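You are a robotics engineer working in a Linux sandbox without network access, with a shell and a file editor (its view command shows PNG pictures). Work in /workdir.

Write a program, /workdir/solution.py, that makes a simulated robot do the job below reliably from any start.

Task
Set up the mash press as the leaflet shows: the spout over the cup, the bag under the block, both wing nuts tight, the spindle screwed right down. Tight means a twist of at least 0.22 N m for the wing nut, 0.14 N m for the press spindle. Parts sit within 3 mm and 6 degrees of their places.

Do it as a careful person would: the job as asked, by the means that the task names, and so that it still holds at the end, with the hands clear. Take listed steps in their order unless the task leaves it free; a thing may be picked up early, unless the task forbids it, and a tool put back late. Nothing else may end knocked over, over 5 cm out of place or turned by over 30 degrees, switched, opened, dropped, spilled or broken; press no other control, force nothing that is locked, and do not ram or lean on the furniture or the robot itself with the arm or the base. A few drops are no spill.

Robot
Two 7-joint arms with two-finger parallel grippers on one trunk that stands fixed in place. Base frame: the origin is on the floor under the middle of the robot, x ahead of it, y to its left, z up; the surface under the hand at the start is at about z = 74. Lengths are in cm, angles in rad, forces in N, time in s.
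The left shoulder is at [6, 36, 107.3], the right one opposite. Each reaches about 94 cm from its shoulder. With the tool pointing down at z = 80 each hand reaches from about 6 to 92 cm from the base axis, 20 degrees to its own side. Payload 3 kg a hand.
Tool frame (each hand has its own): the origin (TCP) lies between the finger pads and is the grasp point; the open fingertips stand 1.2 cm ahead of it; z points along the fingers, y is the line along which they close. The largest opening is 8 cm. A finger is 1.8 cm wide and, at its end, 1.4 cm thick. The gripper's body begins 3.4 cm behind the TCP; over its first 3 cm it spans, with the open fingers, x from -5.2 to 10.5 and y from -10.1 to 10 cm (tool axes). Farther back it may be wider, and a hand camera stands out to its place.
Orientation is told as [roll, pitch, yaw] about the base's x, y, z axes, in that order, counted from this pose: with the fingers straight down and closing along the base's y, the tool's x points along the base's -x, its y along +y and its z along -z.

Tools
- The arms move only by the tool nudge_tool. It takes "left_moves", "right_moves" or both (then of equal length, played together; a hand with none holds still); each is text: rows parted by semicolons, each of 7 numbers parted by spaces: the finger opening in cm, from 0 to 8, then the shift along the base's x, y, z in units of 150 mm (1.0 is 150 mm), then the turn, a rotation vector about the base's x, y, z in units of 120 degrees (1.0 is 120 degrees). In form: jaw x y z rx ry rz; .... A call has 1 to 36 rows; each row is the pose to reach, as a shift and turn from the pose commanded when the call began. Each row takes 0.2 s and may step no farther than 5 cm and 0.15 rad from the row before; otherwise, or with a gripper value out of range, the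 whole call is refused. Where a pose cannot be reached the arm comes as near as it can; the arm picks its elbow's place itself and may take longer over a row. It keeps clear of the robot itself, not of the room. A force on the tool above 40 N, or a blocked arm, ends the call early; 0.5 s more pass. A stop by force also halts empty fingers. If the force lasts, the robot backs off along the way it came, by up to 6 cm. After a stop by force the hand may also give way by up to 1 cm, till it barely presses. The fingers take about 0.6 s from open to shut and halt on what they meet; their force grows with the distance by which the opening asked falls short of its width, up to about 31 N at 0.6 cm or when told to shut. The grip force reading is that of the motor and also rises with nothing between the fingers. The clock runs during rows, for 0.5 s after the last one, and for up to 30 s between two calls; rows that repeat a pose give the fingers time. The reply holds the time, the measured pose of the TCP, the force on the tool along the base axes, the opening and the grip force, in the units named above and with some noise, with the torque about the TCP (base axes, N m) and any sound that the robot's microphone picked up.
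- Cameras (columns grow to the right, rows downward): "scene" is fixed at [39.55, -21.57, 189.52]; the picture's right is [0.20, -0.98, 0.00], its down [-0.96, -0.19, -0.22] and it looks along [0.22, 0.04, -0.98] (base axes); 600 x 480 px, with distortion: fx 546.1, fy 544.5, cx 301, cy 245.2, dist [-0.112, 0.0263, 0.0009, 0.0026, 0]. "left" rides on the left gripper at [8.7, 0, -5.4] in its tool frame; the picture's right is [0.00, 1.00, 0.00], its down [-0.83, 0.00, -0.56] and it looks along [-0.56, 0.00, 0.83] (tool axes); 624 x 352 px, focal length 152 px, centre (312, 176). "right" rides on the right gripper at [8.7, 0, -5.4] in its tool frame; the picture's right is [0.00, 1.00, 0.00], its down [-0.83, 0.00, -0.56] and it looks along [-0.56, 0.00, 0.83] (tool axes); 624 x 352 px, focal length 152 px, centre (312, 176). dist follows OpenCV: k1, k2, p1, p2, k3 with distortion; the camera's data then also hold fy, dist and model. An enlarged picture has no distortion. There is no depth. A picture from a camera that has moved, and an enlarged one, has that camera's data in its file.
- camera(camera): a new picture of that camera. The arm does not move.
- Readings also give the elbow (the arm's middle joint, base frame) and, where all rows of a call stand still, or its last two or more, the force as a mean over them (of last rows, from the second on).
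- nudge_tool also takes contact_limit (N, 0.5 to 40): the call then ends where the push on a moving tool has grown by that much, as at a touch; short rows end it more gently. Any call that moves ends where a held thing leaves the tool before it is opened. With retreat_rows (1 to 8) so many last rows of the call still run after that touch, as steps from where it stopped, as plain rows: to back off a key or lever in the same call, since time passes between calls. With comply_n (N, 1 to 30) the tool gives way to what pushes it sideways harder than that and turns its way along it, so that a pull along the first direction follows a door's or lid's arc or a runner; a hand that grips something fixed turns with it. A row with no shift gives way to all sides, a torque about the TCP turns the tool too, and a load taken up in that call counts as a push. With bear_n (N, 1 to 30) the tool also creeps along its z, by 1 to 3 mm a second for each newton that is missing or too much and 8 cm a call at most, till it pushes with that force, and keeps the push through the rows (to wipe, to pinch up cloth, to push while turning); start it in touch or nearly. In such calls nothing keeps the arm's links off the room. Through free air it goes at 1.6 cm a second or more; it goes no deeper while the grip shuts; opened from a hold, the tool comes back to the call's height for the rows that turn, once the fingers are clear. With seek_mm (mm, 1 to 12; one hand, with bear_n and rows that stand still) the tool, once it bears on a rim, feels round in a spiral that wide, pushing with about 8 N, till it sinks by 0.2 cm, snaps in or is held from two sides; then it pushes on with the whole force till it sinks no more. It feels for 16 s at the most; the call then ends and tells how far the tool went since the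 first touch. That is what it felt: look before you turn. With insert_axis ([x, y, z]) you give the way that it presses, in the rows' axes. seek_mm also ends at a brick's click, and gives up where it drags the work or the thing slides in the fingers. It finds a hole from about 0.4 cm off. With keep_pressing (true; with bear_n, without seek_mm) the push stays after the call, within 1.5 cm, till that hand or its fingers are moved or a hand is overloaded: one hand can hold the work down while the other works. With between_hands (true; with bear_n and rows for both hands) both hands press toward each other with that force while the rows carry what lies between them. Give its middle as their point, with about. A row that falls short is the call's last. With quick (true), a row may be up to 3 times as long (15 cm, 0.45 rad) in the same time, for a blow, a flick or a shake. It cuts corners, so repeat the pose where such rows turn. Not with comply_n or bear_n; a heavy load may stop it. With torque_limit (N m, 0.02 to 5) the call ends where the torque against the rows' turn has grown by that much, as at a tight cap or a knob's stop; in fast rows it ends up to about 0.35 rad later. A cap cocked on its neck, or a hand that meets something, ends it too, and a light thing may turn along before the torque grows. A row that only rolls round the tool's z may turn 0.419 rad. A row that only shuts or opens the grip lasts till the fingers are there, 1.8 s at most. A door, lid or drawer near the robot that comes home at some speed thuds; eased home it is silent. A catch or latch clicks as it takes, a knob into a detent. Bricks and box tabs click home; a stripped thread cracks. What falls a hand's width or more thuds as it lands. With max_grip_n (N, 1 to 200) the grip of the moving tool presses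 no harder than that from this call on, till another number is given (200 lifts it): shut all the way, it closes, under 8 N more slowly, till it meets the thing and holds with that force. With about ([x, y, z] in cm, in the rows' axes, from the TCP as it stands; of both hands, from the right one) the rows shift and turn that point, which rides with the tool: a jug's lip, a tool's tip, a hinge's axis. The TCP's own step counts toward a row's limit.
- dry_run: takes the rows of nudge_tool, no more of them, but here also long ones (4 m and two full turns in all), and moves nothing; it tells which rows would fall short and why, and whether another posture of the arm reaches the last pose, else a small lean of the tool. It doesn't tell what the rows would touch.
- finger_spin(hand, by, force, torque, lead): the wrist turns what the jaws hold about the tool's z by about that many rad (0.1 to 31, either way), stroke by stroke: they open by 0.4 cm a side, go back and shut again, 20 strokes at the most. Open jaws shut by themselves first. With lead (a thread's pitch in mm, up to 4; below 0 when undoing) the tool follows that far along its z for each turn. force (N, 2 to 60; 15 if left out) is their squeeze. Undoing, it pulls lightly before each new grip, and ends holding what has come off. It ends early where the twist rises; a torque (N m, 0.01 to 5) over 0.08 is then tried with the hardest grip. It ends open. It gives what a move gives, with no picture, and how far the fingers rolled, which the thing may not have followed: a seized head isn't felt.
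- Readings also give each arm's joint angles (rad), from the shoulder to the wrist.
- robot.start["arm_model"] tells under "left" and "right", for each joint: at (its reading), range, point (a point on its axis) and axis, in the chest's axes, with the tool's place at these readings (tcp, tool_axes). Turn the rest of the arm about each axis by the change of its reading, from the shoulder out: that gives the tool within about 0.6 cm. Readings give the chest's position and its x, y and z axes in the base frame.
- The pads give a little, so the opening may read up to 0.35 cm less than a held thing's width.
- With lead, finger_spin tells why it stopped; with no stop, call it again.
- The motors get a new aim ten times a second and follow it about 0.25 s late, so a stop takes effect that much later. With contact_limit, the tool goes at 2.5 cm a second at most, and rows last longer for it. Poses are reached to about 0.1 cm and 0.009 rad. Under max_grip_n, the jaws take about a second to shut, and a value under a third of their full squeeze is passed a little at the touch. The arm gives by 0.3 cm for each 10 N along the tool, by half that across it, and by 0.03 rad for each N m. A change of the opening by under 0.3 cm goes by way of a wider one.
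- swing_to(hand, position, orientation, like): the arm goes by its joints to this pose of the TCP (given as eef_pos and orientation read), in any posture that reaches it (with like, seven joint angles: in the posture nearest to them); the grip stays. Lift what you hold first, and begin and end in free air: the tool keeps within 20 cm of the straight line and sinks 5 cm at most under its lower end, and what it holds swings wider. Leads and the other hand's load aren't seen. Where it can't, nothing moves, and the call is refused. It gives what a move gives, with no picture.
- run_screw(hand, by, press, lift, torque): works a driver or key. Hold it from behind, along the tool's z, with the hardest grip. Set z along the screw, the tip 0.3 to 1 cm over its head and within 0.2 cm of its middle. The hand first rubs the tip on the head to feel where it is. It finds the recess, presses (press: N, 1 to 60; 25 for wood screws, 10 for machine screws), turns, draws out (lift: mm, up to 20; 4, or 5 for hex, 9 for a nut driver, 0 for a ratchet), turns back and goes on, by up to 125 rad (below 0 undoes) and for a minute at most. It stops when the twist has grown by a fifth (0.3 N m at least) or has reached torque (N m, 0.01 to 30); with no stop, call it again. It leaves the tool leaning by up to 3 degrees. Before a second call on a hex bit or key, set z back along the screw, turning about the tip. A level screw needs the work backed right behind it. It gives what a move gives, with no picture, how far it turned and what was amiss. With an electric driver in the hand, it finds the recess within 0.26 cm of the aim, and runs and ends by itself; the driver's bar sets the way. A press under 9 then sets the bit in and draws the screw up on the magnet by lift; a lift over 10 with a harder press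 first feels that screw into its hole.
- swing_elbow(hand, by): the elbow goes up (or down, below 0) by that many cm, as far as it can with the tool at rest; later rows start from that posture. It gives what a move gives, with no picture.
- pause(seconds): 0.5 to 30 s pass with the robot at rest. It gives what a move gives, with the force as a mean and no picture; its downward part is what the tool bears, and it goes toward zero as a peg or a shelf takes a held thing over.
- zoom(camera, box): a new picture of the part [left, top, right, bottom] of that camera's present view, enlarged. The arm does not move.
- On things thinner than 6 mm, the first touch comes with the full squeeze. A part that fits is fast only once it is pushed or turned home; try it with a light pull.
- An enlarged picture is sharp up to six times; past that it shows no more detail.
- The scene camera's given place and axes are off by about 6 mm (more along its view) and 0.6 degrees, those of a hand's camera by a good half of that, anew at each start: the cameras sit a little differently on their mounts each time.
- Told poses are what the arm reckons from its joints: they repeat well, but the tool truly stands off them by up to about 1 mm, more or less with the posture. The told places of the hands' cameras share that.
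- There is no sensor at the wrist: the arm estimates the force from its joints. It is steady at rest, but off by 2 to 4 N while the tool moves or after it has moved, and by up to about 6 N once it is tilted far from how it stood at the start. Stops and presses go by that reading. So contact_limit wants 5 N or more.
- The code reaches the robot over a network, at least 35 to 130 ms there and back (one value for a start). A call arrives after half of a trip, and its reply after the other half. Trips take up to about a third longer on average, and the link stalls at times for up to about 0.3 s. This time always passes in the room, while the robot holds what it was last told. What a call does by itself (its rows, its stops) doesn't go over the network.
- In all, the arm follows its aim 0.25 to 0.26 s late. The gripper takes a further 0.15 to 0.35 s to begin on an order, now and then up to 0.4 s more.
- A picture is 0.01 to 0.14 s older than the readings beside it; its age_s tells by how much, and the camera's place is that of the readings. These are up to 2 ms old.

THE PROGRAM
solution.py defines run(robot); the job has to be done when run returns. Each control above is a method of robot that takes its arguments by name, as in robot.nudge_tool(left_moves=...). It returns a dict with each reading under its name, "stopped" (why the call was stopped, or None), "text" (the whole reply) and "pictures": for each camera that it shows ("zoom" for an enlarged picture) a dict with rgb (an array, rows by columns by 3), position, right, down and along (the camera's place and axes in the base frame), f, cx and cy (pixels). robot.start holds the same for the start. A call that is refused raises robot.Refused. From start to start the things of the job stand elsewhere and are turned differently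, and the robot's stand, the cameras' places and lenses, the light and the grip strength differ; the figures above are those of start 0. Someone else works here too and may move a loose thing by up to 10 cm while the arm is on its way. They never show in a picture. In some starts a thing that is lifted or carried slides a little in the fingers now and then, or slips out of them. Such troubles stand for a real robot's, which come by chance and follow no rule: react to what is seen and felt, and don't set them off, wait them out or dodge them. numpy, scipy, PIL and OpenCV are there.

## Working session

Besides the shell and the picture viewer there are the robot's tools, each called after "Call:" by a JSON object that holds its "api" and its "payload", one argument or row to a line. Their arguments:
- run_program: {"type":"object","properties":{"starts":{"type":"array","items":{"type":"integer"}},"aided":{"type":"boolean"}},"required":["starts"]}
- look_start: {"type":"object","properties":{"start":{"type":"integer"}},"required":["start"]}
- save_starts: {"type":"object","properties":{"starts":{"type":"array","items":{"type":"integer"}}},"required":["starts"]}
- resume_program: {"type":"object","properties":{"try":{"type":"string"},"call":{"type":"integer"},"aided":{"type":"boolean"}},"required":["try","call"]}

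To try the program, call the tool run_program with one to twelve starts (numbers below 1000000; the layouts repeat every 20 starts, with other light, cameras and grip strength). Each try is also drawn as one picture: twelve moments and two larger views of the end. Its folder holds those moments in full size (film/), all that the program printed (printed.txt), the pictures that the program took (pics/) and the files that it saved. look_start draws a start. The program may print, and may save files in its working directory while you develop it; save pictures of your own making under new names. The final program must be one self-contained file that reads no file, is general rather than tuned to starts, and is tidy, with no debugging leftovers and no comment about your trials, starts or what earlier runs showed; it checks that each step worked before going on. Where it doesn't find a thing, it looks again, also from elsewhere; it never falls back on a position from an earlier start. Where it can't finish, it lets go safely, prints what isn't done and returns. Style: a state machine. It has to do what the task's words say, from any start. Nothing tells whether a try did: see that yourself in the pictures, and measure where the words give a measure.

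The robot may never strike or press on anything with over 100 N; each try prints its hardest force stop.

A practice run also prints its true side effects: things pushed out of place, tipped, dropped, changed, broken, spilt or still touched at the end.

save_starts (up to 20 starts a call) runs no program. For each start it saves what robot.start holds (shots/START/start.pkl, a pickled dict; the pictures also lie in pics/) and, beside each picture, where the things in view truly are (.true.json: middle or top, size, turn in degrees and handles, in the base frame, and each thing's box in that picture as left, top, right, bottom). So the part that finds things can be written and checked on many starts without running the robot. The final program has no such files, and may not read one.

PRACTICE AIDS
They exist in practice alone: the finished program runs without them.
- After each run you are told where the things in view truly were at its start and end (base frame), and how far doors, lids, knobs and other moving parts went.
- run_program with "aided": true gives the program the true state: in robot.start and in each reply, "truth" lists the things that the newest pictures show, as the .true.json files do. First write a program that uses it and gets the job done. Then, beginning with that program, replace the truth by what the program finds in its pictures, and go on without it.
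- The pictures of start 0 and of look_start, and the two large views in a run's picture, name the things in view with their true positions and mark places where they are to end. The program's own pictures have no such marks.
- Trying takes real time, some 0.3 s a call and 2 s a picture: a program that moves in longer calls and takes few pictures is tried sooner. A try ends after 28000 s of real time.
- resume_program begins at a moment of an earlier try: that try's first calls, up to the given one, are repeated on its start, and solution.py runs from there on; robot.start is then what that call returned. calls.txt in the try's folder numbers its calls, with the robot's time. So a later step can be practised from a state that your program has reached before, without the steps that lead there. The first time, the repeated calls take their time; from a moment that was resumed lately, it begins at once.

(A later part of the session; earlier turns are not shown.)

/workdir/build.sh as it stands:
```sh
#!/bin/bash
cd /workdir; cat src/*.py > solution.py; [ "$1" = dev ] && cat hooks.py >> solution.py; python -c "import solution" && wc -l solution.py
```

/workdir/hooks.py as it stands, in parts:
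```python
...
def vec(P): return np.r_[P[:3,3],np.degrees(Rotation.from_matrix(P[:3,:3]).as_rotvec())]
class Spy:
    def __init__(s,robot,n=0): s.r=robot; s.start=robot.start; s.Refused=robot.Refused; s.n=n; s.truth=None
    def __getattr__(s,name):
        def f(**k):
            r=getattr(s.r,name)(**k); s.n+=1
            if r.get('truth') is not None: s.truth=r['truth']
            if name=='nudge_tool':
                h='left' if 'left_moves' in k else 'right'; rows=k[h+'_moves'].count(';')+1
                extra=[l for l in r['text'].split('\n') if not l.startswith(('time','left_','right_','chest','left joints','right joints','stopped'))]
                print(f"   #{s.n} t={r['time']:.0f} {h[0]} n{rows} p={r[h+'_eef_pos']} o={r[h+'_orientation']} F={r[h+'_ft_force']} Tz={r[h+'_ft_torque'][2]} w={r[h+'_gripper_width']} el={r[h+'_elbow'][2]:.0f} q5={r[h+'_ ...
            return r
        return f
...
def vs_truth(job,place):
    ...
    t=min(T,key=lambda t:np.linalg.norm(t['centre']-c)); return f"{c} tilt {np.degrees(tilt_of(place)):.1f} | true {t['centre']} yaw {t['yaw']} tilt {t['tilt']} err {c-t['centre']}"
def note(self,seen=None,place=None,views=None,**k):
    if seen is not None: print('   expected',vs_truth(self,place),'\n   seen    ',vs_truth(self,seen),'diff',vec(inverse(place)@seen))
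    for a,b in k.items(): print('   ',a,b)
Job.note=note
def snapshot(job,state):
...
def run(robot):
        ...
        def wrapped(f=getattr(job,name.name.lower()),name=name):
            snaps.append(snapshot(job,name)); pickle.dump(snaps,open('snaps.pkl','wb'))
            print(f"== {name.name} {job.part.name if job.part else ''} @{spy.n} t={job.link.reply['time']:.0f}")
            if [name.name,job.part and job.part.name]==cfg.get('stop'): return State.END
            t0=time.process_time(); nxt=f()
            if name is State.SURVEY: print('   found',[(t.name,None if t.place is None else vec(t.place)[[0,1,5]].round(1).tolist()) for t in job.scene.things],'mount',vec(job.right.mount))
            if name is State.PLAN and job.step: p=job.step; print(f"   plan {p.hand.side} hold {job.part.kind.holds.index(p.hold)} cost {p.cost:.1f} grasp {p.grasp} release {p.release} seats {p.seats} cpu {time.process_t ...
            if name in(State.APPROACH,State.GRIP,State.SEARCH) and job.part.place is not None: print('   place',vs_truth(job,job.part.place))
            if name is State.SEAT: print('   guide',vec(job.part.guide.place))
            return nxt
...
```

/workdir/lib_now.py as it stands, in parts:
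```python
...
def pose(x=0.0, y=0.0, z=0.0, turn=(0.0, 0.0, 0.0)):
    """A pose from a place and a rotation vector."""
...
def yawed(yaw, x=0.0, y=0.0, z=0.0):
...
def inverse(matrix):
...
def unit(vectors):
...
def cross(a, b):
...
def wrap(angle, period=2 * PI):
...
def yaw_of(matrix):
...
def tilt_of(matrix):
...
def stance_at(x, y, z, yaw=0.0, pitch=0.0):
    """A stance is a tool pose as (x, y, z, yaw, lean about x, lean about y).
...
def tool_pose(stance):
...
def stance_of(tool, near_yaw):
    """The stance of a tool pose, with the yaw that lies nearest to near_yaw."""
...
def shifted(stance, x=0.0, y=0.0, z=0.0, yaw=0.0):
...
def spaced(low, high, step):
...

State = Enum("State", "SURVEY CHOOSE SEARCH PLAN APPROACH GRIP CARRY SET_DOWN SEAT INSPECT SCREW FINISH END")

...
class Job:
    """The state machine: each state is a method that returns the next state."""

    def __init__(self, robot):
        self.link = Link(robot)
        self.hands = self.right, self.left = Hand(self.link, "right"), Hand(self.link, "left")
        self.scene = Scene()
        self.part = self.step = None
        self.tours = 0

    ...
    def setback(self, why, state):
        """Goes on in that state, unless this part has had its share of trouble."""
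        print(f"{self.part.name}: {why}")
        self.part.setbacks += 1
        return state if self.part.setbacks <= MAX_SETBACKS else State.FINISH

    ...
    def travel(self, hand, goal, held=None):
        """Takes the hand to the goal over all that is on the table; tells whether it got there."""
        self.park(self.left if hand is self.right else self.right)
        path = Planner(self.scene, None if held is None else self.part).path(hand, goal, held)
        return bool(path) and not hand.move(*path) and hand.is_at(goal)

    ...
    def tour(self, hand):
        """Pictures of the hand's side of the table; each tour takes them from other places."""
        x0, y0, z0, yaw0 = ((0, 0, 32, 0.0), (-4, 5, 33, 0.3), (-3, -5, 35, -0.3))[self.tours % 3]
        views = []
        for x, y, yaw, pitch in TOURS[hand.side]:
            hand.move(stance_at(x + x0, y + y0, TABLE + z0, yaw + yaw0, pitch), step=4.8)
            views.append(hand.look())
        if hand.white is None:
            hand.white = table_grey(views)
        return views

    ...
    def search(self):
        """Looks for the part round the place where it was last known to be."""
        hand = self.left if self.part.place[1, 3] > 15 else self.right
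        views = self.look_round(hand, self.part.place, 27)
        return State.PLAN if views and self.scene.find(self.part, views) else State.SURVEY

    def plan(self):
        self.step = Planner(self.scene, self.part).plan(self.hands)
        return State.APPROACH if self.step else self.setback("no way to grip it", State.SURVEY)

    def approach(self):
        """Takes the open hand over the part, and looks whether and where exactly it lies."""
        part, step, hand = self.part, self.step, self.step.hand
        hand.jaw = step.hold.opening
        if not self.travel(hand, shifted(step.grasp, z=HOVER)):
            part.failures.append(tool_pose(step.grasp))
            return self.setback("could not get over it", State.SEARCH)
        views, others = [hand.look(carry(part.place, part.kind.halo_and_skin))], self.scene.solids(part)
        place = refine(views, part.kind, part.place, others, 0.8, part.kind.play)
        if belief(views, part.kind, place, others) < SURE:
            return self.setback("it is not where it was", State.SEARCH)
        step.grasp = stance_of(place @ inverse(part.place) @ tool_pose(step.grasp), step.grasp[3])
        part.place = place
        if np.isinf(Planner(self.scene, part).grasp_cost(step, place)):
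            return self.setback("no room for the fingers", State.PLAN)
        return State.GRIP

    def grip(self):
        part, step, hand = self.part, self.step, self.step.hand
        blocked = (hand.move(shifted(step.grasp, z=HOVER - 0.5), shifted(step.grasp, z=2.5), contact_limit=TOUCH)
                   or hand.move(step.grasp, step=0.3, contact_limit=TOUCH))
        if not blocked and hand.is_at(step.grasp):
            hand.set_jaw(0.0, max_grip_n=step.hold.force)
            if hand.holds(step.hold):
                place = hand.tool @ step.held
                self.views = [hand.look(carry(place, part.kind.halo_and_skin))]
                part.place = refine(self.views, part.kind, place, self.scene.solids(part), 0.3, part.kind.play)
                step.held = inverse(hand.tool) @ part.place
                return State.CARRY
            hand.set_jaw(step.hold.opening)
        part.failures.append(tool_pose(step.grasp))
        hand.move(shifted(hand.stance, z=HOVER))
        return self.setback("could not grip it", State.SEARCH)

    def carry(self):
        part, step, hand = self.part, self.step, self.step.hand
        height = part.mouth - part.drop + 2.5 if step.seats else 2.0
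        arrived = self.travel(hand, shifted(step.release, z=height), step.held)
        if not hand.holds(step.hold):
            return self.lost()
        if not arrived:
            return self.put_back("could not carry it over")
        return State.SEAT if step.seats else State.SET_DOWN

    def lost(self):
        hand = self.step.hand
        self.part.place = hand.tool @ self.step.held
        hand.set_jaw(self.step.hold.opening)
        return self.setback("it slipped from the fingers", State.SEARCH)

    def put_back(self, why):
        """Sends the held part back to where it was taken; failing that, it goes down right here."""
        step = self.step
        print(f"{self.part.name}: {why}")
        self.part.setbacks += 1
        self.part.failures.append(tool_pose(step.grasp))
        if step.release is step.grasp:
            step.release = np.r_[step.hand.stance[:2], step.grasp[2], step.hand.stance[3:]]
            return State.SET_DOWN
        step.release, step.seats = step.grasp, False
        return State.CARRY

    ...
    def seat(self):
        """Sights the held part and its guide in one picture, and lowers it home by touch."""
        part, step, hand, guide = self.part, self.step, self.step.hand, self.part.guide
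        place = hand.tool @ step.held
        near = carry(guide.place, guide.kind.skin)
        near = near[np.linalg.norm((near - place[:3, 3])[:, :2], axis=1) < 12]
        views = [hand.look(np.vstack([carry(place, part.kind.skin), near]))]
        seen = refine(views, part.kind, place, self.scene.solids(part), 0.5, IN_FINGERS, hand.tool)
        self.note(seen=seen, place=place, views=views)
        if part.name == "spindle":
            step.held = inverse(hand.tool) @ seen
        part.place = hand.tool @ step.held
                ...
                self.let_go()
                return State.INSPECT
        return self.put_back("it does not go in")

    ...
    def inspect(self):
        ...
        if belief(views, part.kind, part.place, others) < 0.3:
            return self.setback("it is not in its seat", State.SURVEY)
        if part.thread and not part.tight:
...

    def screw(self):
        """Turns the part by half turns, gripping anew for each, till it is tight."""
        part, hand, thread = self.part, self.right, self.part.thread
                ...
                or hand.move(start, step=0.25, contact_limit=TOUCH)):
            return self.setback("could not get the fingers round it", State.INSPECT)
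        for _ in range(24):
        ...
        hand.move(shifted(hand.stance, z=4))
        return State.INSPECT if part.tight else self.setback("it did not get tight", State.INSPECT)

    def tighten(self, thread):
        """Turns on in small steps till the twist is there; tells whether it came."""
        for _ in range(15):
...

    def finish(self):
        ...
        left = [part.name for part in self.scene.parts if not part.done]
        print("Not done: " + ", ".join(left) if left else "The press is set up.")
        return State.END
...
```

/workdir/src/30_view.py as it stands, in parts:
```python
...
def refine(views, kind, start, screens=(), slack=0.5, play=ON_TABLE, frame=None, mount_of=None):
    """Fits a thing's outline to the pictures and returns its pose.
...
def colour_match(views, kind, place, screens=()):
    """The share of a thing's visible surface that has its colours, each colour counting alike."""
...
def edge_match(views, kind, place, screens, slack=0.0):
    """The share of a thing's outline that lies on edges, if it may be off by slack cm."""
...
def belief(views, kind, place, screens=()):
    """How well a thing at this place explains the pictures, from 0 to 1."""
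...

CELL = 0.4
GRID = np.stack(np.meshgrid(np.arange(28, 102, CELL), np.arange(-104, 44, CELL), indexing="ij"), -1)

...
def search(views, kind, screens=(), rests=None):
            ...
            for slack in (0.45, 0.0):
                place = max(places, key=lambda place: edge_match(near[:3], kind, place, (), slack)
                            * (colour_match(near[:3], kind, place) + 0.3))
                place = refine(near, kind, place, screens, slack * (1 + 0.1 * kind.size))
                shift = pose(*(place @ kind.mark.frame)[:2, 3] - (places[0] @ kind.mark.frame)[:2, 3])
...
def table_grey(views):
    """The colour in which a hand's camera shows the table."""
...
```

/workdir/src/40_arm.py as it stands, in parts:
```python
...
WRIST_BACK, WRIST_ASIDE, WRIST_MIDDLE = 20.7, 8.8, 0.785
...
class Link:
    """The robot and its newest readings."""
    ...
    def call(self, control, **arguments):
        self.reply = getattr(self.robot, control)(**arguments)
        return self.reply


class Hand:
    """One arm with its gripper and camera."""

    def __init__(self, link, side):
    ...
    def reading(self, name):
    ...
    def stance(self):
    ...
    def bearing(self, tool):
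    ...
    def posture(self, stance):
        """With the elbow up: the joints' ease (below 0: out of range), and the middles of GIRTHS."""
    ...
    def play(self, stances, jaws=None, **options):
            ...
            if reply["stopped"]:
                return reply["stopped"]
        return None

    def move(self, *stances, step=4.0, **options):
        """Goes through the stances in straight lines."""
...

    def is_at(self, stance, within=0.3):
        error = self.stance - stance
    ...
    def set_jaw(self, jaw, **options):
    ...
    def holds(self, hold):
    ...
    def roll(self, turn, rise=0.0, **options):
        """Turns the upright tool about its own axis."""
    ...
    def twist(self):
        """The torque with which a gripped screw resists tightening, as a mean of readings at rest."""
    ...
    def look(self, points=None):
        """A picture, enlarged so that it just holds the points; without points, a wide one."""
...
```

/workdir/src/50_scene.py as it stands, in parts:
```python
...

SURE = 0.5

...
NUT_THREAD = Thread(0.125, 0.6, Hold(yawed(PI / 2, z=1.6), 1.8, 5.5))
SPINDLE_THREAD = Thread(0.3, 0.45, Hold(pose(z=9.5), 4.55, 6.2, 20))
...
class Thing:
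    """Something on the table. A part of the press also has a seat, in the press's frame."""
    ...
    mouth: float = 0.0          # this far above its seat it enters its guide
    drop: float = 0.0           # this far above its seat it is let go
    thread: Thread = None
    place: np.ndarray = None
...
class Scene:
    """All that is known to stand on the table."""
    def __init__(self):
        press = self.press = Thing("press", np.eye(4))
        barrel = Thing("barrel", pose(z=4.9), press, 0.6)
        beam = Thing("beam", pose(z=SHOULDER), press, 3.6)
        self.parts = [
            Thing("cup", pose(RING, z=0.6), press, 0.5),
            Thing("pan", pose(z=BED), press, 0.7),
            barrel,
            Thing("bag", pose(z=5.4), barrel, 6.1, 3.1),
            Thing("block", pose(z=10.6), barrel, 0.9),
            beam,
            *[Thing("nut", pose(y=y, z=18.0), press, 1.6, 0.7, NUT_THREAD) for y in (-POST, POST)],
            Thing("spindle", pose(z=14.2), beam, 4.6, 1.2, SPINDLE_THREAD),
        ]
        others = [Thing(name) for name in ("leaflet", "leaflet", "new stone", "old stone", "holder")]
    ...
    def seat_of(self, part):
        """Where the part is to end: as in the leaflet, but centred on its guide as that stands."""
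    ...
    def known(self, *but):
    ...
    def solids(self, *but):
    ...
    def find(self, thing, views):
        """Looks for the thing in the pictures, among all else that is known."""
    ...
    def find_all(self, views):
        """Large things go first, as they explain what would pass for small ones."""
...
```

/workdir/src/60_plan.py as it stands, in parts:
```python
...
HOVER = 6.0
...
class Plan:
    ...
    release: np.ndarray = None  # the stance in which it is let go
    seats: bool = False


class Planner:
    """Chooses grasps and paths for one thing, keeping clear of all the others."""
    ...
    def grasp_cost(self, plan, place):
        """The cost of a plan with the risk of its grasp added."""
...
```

View /workdir/tmp/a.png

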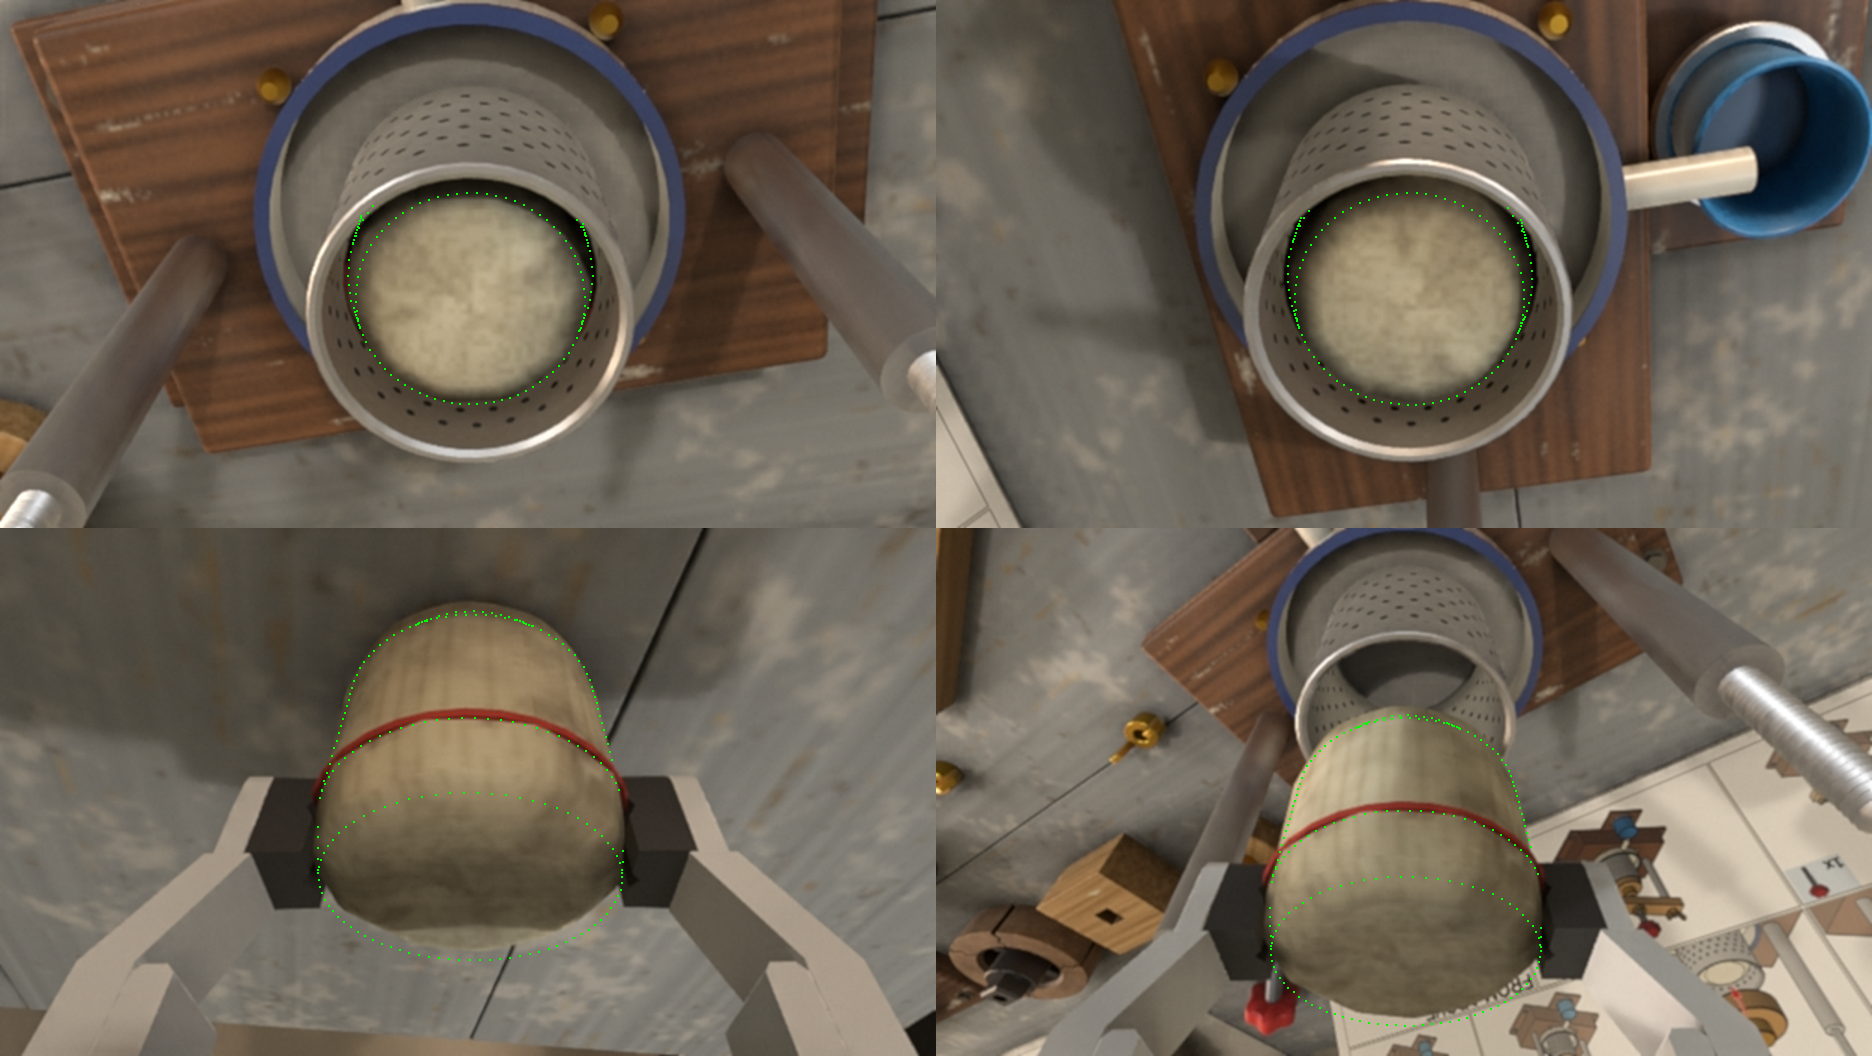

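```bash
cd /workdir; python - <<'E'
import re
def sub(f,a,b):
    s=open(f).read(); assert s.count(a)==1,(f,a,s.count(a)); open(f,'w').write(s.replace(a,b))
# vision: likeliest()
sub('src/30_view.py','''CELL = 0.4
''','''def likeliest(views, kind, places, screens, slack):
    """The one of these rough places that suits the pictures best."""
    return max(places, key=lambda place: edge_match(views, kind, place, screens, slack)
               * (colour_match(views, kind, place, screens) + 0.3))


CELL = 0.4
''')
sub('src/30_view.py','''                place = max(places, key=lambda place: edge_match(near[:3], kind, place, (), slack)
                            * (colour_match(near[:3], kind, place) + 0.3))
''','''                place = likeliest(near[:3], kind, places, (), slack)
''')
# link
sub('src/40_arm.py','''        self.reply = getattr(self.robot, control)(**arguments)
        return self.reply
''','''        try:
            self.reply = getattr(self.robot, control)(**arguments)
        except self.robot.Refused as refusal:
            print(f"{control} was refused: {refusal}")
            self.reply = dict(self.reply, stopped="refused")
        return self.reply
''')
sub('src/40_arm.py','''    def is_at(self''','''    def lift_elbow(self):
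        """Brings the elbow back over the line from shoulder to wrist, as posture() takes it to be."""
        tool = self.tool
        sideways = unit(cross(UP, carry(tool, -WRIST_BACK * UP) - self.shoulder))
        if abs((self.reading("elbow") - self.shoulder) @ sideways) > 9:
            self.link.call("swing_elbow", hand=self.side, by=20)

    def is_at(self''')
# scene
sub('src/50_scene.py','''    drop: float = 0.0           # this far above its seat it is let go
''','''    caught: float = 0.0         # from this far above its seat it slides home by itself
    drop: float = 0.0           # this far above its seat it is let go at the latest
''')
sub('src/50_scene.py','''        barrel = Thing("barrel", pose(z=4.9), press, 0.6)
        beam = Thing("beam", pose(z=SHOULDER), press, 3.6)
        self.parts = [
            Thing("cup", pose(RING, z=0.6), press, 0.5),
            Thing("pan", pose(z=BED), press, 0.7),
            barrel,
            Thing("bag", pose(z=5.4), barrel, 6.1, 3.1),
            Thing("block", pose(z=10.6), barrel, 0.9),
            beam,
            *[Thing("nut", pose(y=y, z=18.0), press, 1.6, 0.7, NUT_THREAD) for y in (-POST, POST)],
            Thing("spindle", pose(z=14.2), beam, 4.6, 1.2, SPINDLE_THREAD),
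''','''        barrel = Thing("barrel", pose(z=4.9), press, 0.6, 0.35)
        beam = Thing("beam", pose(z=SHOULDER), press, 3.6, 3.25)
        self.parts = [
            Thing("cup", pose(RING, z=0.6), press, 0.5, 0.3),
            Thing("pan", pose(z=BED), press, 0.7, 0.4),
            barrel,
            Thing("bag", pose(z=5.4), barrel, 6.1, 3.7, 3.1),
            Thing("block", pose(z=10.6), barrel, 0.9, 0.55),
            beam,
            *[Thing("nut", pose(y=y, z=18.0), press, 1.6, 1.2, 0.7, NUT_THREAD) for y in (-POST, POST)],
            Thing("spindle", pose(z=14.2), beam, 4.6, 2.0, 1.2, SPINDLE_THREAD),
''')
sub('src/60_plan.py','''    seats: bool = False
''','''    seats: bool = False
    seen: np.ndarray = None     # the thing's pose in the tool frame by its outline alone
    misses: int = 0
''')
E
cat > src/70_job.py <<'E'
# ------------------------------------------------------------------------------------- the job

State = Enum("State", "SURVEY CHOOSE SEARCH PLAN APPROACH GRIP CARRY SET_DOWN SEAT INSPECT SCREW FINISH END")

# Stances from which the hands overlook the table: x, y, yaw, pitch.
TOURS = {
    "left": [(50, 14, 0.0, 0.25), (72, 8, -0.3, 0.0), (64, 14, -1.57, 0.1), (66, 10, -3.0, 0.2)],
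    "right": [(50, -32, 0.0, 0.25), (66, -66, -0.2, 0.0), (76, -46, 0.0, 0.0), (74, -18, 0.3, 0.1),
              (64, -28, 1.57, 0.0), (72, -38, 3.0, 0.15), (62, -22, -1.3, 0.0)],
}
# Where to aim beside a seat after one miss, after two, and so on.
ASIDE = [(0.0, 0.0)] + [(radius * np.cos(angle), radius * np.sin(angle))
                        for radius in (0.13, 0.28) for angle in np.arange(6) * PI / 3]
MAX_SETBACKS = 6
TOUCH = 7.0
IN_FINGERS = (0.3, 0.1, 0.3, 0.05, 0.15, 0.05)
ANY_WAY = (0.5, 0.5, 0.5, 0.05, 0.05, 0.3)


class Job:
    """The state machine: each state is a method that returns the next state."""

    def __init__(self, robot):
        self.link = Link(robot)
        self.hands = self.right, self.left = Hand(self.link, "right"), Hand(self.link, "left")
        self.scene = Scene()
        self.part = self.step = None
        self.tours = 0

    def run(self, state=State.SURVEY):
        while state is not State.END:
            state = getattr(self, state.name.lower())()

    def setback(self, why, state):
        """Goes on in that state, unless this part has had its share of trouble."""
        print(f"{self.part.name}: {why}")
        self.part.setbacks += 1
        return state if self.part.setbacks <= MAX_SETBACKS else State.FINISH

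    def park(self, hand):
        home = stance_at(34, -50 * hand.sign, TABLE + 38)
        if not hand.is_at(home, 2.0):
            here = hand.stance
            path = self.scene.known() and Planner(self.scene).path(hand, home)
            hand.move(*path or [shifted(here, z=max(home[2] - here[2], 0)), home])

    def travel(self, hand, goal, held=None):
        """Takes the hand to the goal over all that is on the table; tells whether it got there."""
        self.park(self.left if hand is self.right else self.right)
        hand.lift_elbow()
        path = Planner(self.scene, None if held is None else self.part).path(hand, goal, held)
        return bool(path) and not hand.move(*path) and hand.is_at(goal)

    def look_round(self, hand, place, height, points=None, turns=(-0.5, 1.1)):
        """Pictures from several sides, taken with the hand that high over the place."""
        reach = place[:2, 3] - hand.shoulder[:2]
        x, y = hand.shoulder[:2] + unit(reach) * min(np.linalg.norm(reach), 74)
        yaws = hand.bearing(place) + hand.sign * np.array(turns)
        if abs(yaws[0] - hand.stance[3]) > abs(yaws[-1] - hand.stance[3]):
            yaws = yaws[::-1]
        return [hand.look(points) for yaw in yaws
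                if self.travel(hand, stance_at(x, y, TABLE + height, yaw))]

    def tour(self, hand):
        """Pictures of the hand's side of the table; each tour takes them from other places."""
        x0, y0, z0, yaw0 = ((0, 0, 32, 0.0), (-4, 5, 33, 0.3), (-3, -5, 35, -0.3))[self.tours % 3]
        views = []
        for x, y, yaw, pitch in TOURS[hand.side]:
            hand.move(stance_at(x + x0, y + y0, TABLE + z0, yaw + yaw0, pitch), step=4.8)
            views.append(hand.look())
        if hand.white is None:
            hand.white = table_grey(views)
        return views

    def gauge_press(self, views):
        """Measures the press from all round, and by it how the cameras sit on the hands."""
        press = self.scene.press
        for slack in (0.8, 0.5):
            press.place = refine(views[self.right], press.kind, press.place, (), slack, mount_of=self.right)
        close = self.look_round(self.right, press.place, STUD_TIP + 7, carry(press.place, press.kind.skin),
                                (np.arange(4) - 1) * PI / 2)
        press.place = refine(views[self.right] + close, press.kind, press.place, (), 0.2, mount_of=self.right)
        for slack in (0.8, 0.5):
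            refine(views[self.left], press.kind, press.place, (), slack, FIXED, mount_of=self.left)

    def survey(self):
        """Finds all that is not yet seated."""
        views = {}
        for hand, other in ((self.left, self.right), (self.right, self.left)):
            self.park(other)
            if self.scene.known():
                self.park(hand)
            views[hand] = self.tour(hand)
        self.tours += 1
        if self.scene.press.place is None:
            if not self.scene.find(self.scene.press, views[self.right]):
                return State.SURVEY if self.tours < 3 else State.FINISH
            self.gauge_press(views)
        for part in self.scene.parts:
            if not part.done:
                part.place = None
        self.scene.find_all(views[self.right] + views[self.left])
        return State.CHOOSE

    def choose(self):
        self.part = next((part for part in self.scene.parts if not part.done), None)
        if self.part is None:
            return State.FINISH
        if self.part.place is None:
            print(f"{self.part.name}: not found on the table")
            return State.INSPECT
        return State.PLAN

    def search(self):
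        """Looks for the part round the place where it was last known to be."""
        hand = self.left if self.part.place[1, 3] > 15 else self.right
        views = self.look_round(hand, self.part.place, 27)
        return State.PLAN if views and self.scene.find(self.part, views) else State.SURVEY

    def plan(self):
        self.step = Planner(self.scene, self.part).plan(self.hands)
        return State.APPROACH if self.step else self.setback("no way to grip it", State.SURVEY)

    def approach(self):
        """Takes the open hand over the part, and looks whether and where exactly it lies."""
        part, step, hand = self.part, self.step, self.step.hand
        hand.jaw = step.hold.opening
        if not self.travel(hand, shifted(step.grasp, z=HOVER)):
            part.failures.append(tool_pose(step.grasp))
            return self.setback("could not get over it", State.SEARCH)
        views, others = [hand.look(carry(part.place, part.kind.halo_and_skin))], self.scene.solids(part)
        place = refine(views, part.kind, part.place, others, 0.8, part.kind.play)
        if belief(views, part.kind, place, others) < LIKELY:
            return self.setback("it is not where it was", State.SEARCH)
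        step.grasp = stance_of(place @ inverse(part.place) @ tool_pose(step.grasp), step.grasp[3])
        part.place = place
        if np.isinf(Planner(self.scene, part).grasp_cost(step, place)):
            return self.setback("no room for the fingers", State.PLAN)
        return State.GRIP

    def grip(self):
        """Lowers the fingers round the part, shuts them and measures how it sits in them."""
        part, step, hand = self.part, self.step, self.step.hand
        hand.lift_elbow()
        blocked = (hand.move(shifted(step.grasp, z=HOVER - 0.5), shifted(step.grasp, z=2.5), contact_limit=TOUCH)
                   or hand.move(step.grasp, step=0.3, contact_limit=TOUCH))
        if not blocked and hand.is_at(step.grasp):
            hand.set_jaw(0.0, max_grip_n=step.hold.force)
            if hand.holds(step.hold):
                place, others = hand.tool @ step.held, self.scene.solids(part)
                views = [hand.look(carry(place, part.kind.halo_and_skin))]
                part.place = refine(views, part.kind, place, others, 0.3, part.kind.play)
                step.held = inverse(hand.tool) @ part.place
                step.seen = inverse(hand.tool) @ refine(views, part.kind, part.place, others, 0.0,
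                                                        IN_FINGERS, hand.tool)
                return State.CARRY
            hand.set_jaw(step.hold.opening)
        part.failures.append(tool_pose(step.grasp))
        hand.move(shifted(hand.stance, z=HOVER))
        return self.setback("could not grip it", State.SEARCH)

    def carry(self):
        part, step, hand = self.part, self.step, self.step.hand
        height = part.mouth - part.drop + 2.5 if step.seats else 2.0
        arrived = self.travel(hand, shifted(step.release, z=height), step.held)
        if not hand.holds(step.hold):
            return self.lost(State.SEARCH)
        if not arrived:
            return self.put_back("could not carry it over")
        return State.SEAT if step.seats else State.SET_DOWN

    def lost(self, state):
        hand = self.step.hand
        self.part.place = hand.tool @ self.step.held
        hand.set_jaw(self.step.hold.opening)
        return self.setback("it slipped from the fingers", state)

    def put_back(self, why):
        """Sends the held part back to where it was taken; failing that, it goes down right here."""
        step = self.step
        print(f"{self.part.name}: {why}")
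        self.part.setbacks += 1
        self.part.failures.append(tool_pose(step.grasp))
        if step.release is step.grasp:
            step.release = np.r_[step.hand.stance[:2], step.grasp[2], step.hand.stance[3:]]
            return State.SET_DOWN
        step.release, step.seats = step.grasp, False
        return State.CARRY

    def let_go(self):
        hand, opening = self.step.hand, self.step.hold.opening
        hand.set_jaw(opening)
        self.part.place = hand.tool @ self.step.held
        hand.move(shifted(hand.stance, z=1.5), step=0.75)

    def set_down(self):
        hand = self.step.hand
        hand.lift_elbow()
        hand.move(shifted(self.step.release, z=-0.2), step=0.3, contact_limit=TOUCH)
        self.let_go()
        return State.SEARCH if self.part.setbacks <= MAX_SETBACKS else State.FINISH

    def sight(self):
        """Looks whether the held part has slid in the fingers, and where a loose guide stands."""
        part, step, hand, guide = self.part, self.step, self.step.hand, self.part.guide
        place, loose = hand.tool @ step.seen, guide is not self.scene.press
        near = carry(guide.place, guide.kind.skin)
        near = near[np.linalg.norm((near - place[:3, 3])[:, :2], axis=1) < 6 * loose]
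        views = [hand.look(np.vstack([carry(place, part.kind.halo_and_skin), near]))]
        seen = inverse(hand.tool) @ refine(views, part.kind, place, self.scene.solids(part), 0.5,
                                           IN_FINGERS, hand.tool)
        slid = np.linalg.norm(carry(seen, part.kind.skin) - carry(step.seen, part.kind.skin), axis=1).max()
        self.note(slid=slid, change=inverse(step.seen) @ seen, place=hand.tool @ step.held, seen=hand.tool @ seen)
        if slid > 0.25:
            step.held, step.seen = seen @ inverse(step.seen) @ step.held, seen
        part.place = hand.tool @ step.held
        if loose:
            guide.place = refine(views, guide.kind, guide.place, self.scene.solids(guide), 0.2, SLIDING)

    def seat(self):
        """Lowers the held part home by touch; after a miss it rises to aim a little aside."""
        part, step, hand = self.part, self.step, self.step.hand
        hand.lift_elbow()
        self.sight()
        seat = self.scene.seat_of(part)
        turn = yaw_of(inverse(seat) @ part.place)
        turn -= wrap(turn, part.kind.period) if part.keyed else 0.0
        goal = shifted(stance_of(seat @ yawed(turn) @ inverse(step.held), hand.stance[3]), *ASIDE[step.misses])
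        hand.move(shifted(goal, z=part.mouth + 1.6))
        hand.move(shifted(goal, z=part.mouth + 0.7), step=0.25, contact_limit=TOUCH)
        hand.move(shifted(goal, z=part.drop - part.press_on), step=0.25, contact_limit=TOUCH)
        if hand.holds(step.hold) and hand.stance[2] - goal[2] < part.caught:
            self.let_go()
            return State.INSPECT
        if hand.holds(step.hold):
            hand.move(np.r_[hand.stance[:2], goal[2] + part.mouth + 2.0, hand.stance[3:]], step=0.6)
        if not hand.holds(step.hold):
            return self.lost(State.INSPECT)
        step.misses += 1
        return State.SEAT if step.misses < len(ASIDE) else self.put_back("it does not go in")

    def note(self, **things):
        pass

    def inspect(self):
        """Looks whether the part sits in its seat, and for a screw, how far down it is."""
        part, kind = self.part, self.part.kind
        seat, others = self.scene.seat_of(part), self.scene.solids(part)
        rises = spaced(0.0, part.mouth, 0.6)
        points = np.vstack([carry(seat @ pose(z=rise), kind.halo_and_skin) for rise in rises])
        views = self.look_round(self.right, seat, max(points[:, 2].max() - TABLE, STUD_TIP + 1) + 3, points)
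        yaws = np.arange(12) * PI / 12 if part.name == "nut" else [0.0]
        place = likeliest(views, kind, [seat @ yawed(yaw, z=rise) for yaw, rise in product(yaws, rises)],
                          others, 0.15)
        if part.name != "bag":      # in the barrel it shows no edges that could be measured
            place = refine(views, kind, place, others, 0.4, ANY_WAY)
        self.note(seen=place, place=seat)
        if belief(views, kind, place, others) < LIKELY:
            if part.place is None:
                return self.setback("it is not in its seat", State.SURVEY)
            return self.setback("it is not in its seat", State.SEARCH)
        error = inverse(seat) @ place
        part.place = place if kind.period else place @ yawed(-yaw_of(place))
        if part.thread and error[2, 3] < part.caught:
            if not part.tight:
                return State.SCREW
            if error[2, 3] > 0.35:
                part.tight = False
                return self.setback("it is not right down", State.SCREW)
        elif (np.hypot(*error[:2, 3]) > 0.3 or error[2, 3] > 0.35 or tilt_of(error) > 0.07
              or part.keyed and abs(yaw_of(error)) > 0.07):
            return self.setback("it sits askew", State.PLAN)
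        part.done = True
        return State.CHOOSE

    def screw(self):
        """Turns the part by half turns, gripping anew for each, till it is tight."""
        part, hand, thread = self.part, self.right, self.part.thread
        lowest_grip = self.scene.seat_of(part) @ thread.hold.frame
        grip = part.place @ thread.hold.frame
        last, floor = hand.bearing(grip) - 0.7, lowest_grip[2, 3]
        start = stance_at(*lowest_grip[:2, 3], np.clip(grip[2, 3], floor, floor + part.drop),
                          last + (yaw_of(grip) + PI / 2 - last) % PI)
        hand.jaw = thread.hold.opening
        if (not self.travel(hand, shifted(start, z=4)) or hand.move(shifted(start, z=1), contact_limit=TOUCH)
                or hand.move(start, step=0.25, contact_limit=TOUCH)):
            return self.setback("could not get the fingers round it", State.INSPECT)
        for _ in range(24):
            if hand.stance[3] < last + 0.3:
                hand.set_jaw(thread.hold.opening)
                hand.roll(PI)
            hand.set_jaw(0.0, max_grip_n=thread.hold.force)
            if not hand.holds(thread.hold):
                break
            turn = last - hand.stance[3]
            lead = max(thread.pitch * turn / (2 * PI), min(floor - hand.stance[2], 0.0))
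            if hand.roll(turn, lead, torque_limit=0.3) and self.tighten(thread):
                part.tight = True
                break
        hand.set_jaw(thread.hold.opening)
        hand.move(shifted(hand.stance, z=4))
        return State.INSPECT if part.tight else self.setback("it did not get tight", State.INSPECT)

    def tighten(self, thread):
        """Turns on in small steps till the twist is there; tells whether it came."""
        for _ in range(15):
            if self.right.twist() > thread.torque:
                return True
            self.right.roll(-0.06)
        return False

    def finish(self):
        for hand in self.hands:
            self.park(hand)
        left = [part.name for part in self.scene.parts if not part.done]
        print("Not done: " + ", ".join(left) if left else "The press is set up.")
        return State.END


def run(robot):
    Job(robot).run()
E
sed -i 's/^SURE = 0.5$/SURE = 0.5      # the belief that it takes to find a thing\nLIKELY = 0.35   # and to confirm one where it is expected/' src/50_scene.py
python - <<'E'
s=open('/workdir/hooks.py').read()
a=s.index('def note('); b=s.index('Job.note=note')
s=s[:a]+'''def note(self,seen=None,place=None,slid=None,change=None,**k):
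    if slid is not None: print('   held',vs_truth(self,place),f'slid {slid:.2f} change',vec(change))
    elif seen is not None: print('   seen',vs_truth(self,seen),'off seat',vec(inverse(place)@seen))
    for a,b in k.items(): print('   ',a,b)
'''+s[b:]
s=s.replace("if name is State.SEAT: print('   guide',vec(job.part.guide.place))","if name is State.SEAT and job.part.guide.name!='press': print('   guide',vec(job.part.guide.place))")
s=s.replace("'mount',vec(job.right.mount))","'\\n   press',vec(job.scene.press.place) if job.scene.press.place is not None else None,'mount',vec(job.right.mount))")
s=s.replace("            return r\n","            elif name=='swing_elbow': print(f\"   #{s.n} elbow {r[k['hand']+'_elbow']} q5={r[k['hand']+'_joint angles'][4]:.1f}\",r['stopped'])\n            return r\n")
s=s.replace("print(f\"   #{s.n} t=","log(f\"   #{s.n} t=").replace("print(f\"   #{s.n} elbow","log(f\"   #{s.n} elbow")
s=s.replace("class Spy:","""_print=print; LOG=open('log.txt','w') if 'runs' in os.getcwd() else None
def log(*a):
    if LOG: _print(*a,file=LOG,flush=True)
def print(*a):
    log(*a)
    if not str(a[0]).startswith((' ','==')): _print(*a)
class Spy:""")
open('/workdir/hooks.py','w').write(s)
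E
echo '{}' > dev.json; ./build.sh dev
```

```text
1578 solution.py
```

Call:
{"api": "run_program", "payload": {
  "starts": [0,1],
  "aided": true
}}

```text
start 0: the program crashed; ended at 887 s after 479 calls; force stops 0; side effects: none; picture: runs/030_start0/film.png
truly, at the start (base frame, cm): drip cup middle [55.3, -14.2, 75.8], turned -124.0 degrees; drip pan middle [48.5, 3.6, 75.0], turned -102.0 degrees; perforated barrel middle [73.6, 9.4, 77.3], turned -120.0 degrees; cassava mash bag middle [86.4, 17.8, 76.6], turned -116.0 degrees; pressing block middle [80.3, -33.4, 75.8], turned -52.0 degrees; cross beam middle [56.5, -31.0, 75.4], turned -66.0 degrees; wing nut middle [69.5, -30.9, 75.2], turned -88.0 degrees; wing nut middle [64.6, -44.7, 75.2], turned 72.0 degrees; press spindle middle [92.8, -42.0, 75.5], turned 46.0 degrees
truly, at the end (base frame, cm): drip cup middle [62.0, -14.0, 76.4], turned -119.0 degrees; drip pan middle [70.4, -13.9, 79.5], turned -90.0 degrees; perforated barrel middle [72.2, -13.8, 82.2], turned -90.0 degrees; cassava mash bag middle [72.2, -13.8, 82.0], turned 90.0 degrees; pressing block middle [72.1, -13.8, 86.4], turned -66.0 degrees; cross beam middle [72.1, -13.9, 91.4], turned -90.0 degrees; wing nut middle [72.1, -6.2, 93.2], turned -172.0 degrees; wing nut middle [72.1, -21.8, 93.2], turned -10.0 degrees; press spindle middle [72.1, -13.9, 93.2], turned 101.0 degrees; leaflet middle [99.4, -14.0, 87.3], turned -90.0 degrees; spindle holder middle [78.1, -43.5, 75.8], turned -90.0 degrees
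barrel: it is not where it was
Traceback (most recent call last):
  File "solution.py", line 1577, in run
    try: job.run(state) if state is not State.SURVEY else job.run()
                                                          ~~~~~~~^^
  File "solution.py", line 1202, in run
    state = getattr(self, state.name.lower())()
  File "solution.py", line 1567, in wrapped
    snaps.append(snapshot(job,name)); pickle.dump(snaps,open('snaps.pkl','wb'))
                 ~~~~~~~~^^^^^^^^^^
  File "solution.py", line 1543, in snapshot
    st=job.step and dict(vars(job.step),hand=job.step.hand.side,hold=job.part.kind.holds.index(job.step.hold) if job.step.hold in job.part.kind.holds else None)
                                                                                                                                  ^^^^^^^^^^^^^
AttributeError: 'NoneType' object has no attribute 'kind'

start 1: the program crashed; ended at 762 s after 407 calls; force stops 0; side effects: none; picture: runs/030_start1/film.png
truly, at the start (base frame, cm): drip cup middle [53.7, -6.7, 75.8], turned -125.0 degrees; drip pan middle [57.1, 9.5, 75.0], turned 88.0 degrees; perforated barrel middle [77.3, -3.8, 77.3], turned -83.0 degrees; cassava mash bag middle [76.3, 6.2, 76.6], turned -91.0 degrees; pressing block middle [70.5, -39.2, 75.8], turned 10.0 degrees; cross beam middle [45.0, -40.4, 75.4], turned 20.0 degrees; wing nut middle [50.3, -27.4, 75.2], turned -40.0 degrees; wing nut middle [49.7, -50.2, 75.2], turned 173.0 degrees; press spindle middle [84.7, -48.9, 75.5], turned 81.0 degrees
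truly, at the end (base frame, cm): drip cup middle [57.0, -19.0, 76.4], turned -163.0 degrees; drip pan middle [65.3, -19.0, 79.5], turned -89.0 degrees; perforated barrel middle [67.0, -19.0, 82.2], turned -28.0 degrees; cassava mash bag middle [66.8, -18.8, 82.0], turned -62.0 degrees; pressing block middle [66.9, -19.0, 86.4], turned 3.0 degrees; cross beam middle [67.0, -19.0, 91.4], turned 90.0 degrees; wing nut middle [67.1, -11.2, 93.2], turned -2.0 degrees; wing nut middle [67.1, -26.8, 93.2], turned 175.0 degrees; press spindle middle [67.0, -19.0, 93.2], turned -146.0 degrees; leaflet middle [92.7, -19.2, 87.3], turned -91.0 degrees; spindle holder middle [73.1, -48.5, 75.8], turned -90.0 degrees
nut: it is not where it was
Traceback (most recent call last):
  File "solution.py", line 1577, in run
    try: job.run(state) if state is not State.SURVEY else job.run()
                                                          ~~~~~~~^^
  File "solution.py", line 1202, in run
    state = getattr(self, state.name.lower())()
  File "solution.py", line 1567, in wrapped
    snaps.append(snapshot(job,name)); pickle.dump(snaps,open('snaps.pkl','wb'))
                 ~~~~~~~~^^^^^^^^^^
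  File "solution.py", line 1543, in snapshot
    st=job.step and dict(vars(job.step),hand=job.step.hand.side,hold=job.part.kind.holds.index(job.step.hold) if job.step.hold in job.part.kind.holds else None)
                                                                                                                                  ^^^^^^^^^^^^^
AttributeError: 'NoneType' object has no attribute 'kind'
```

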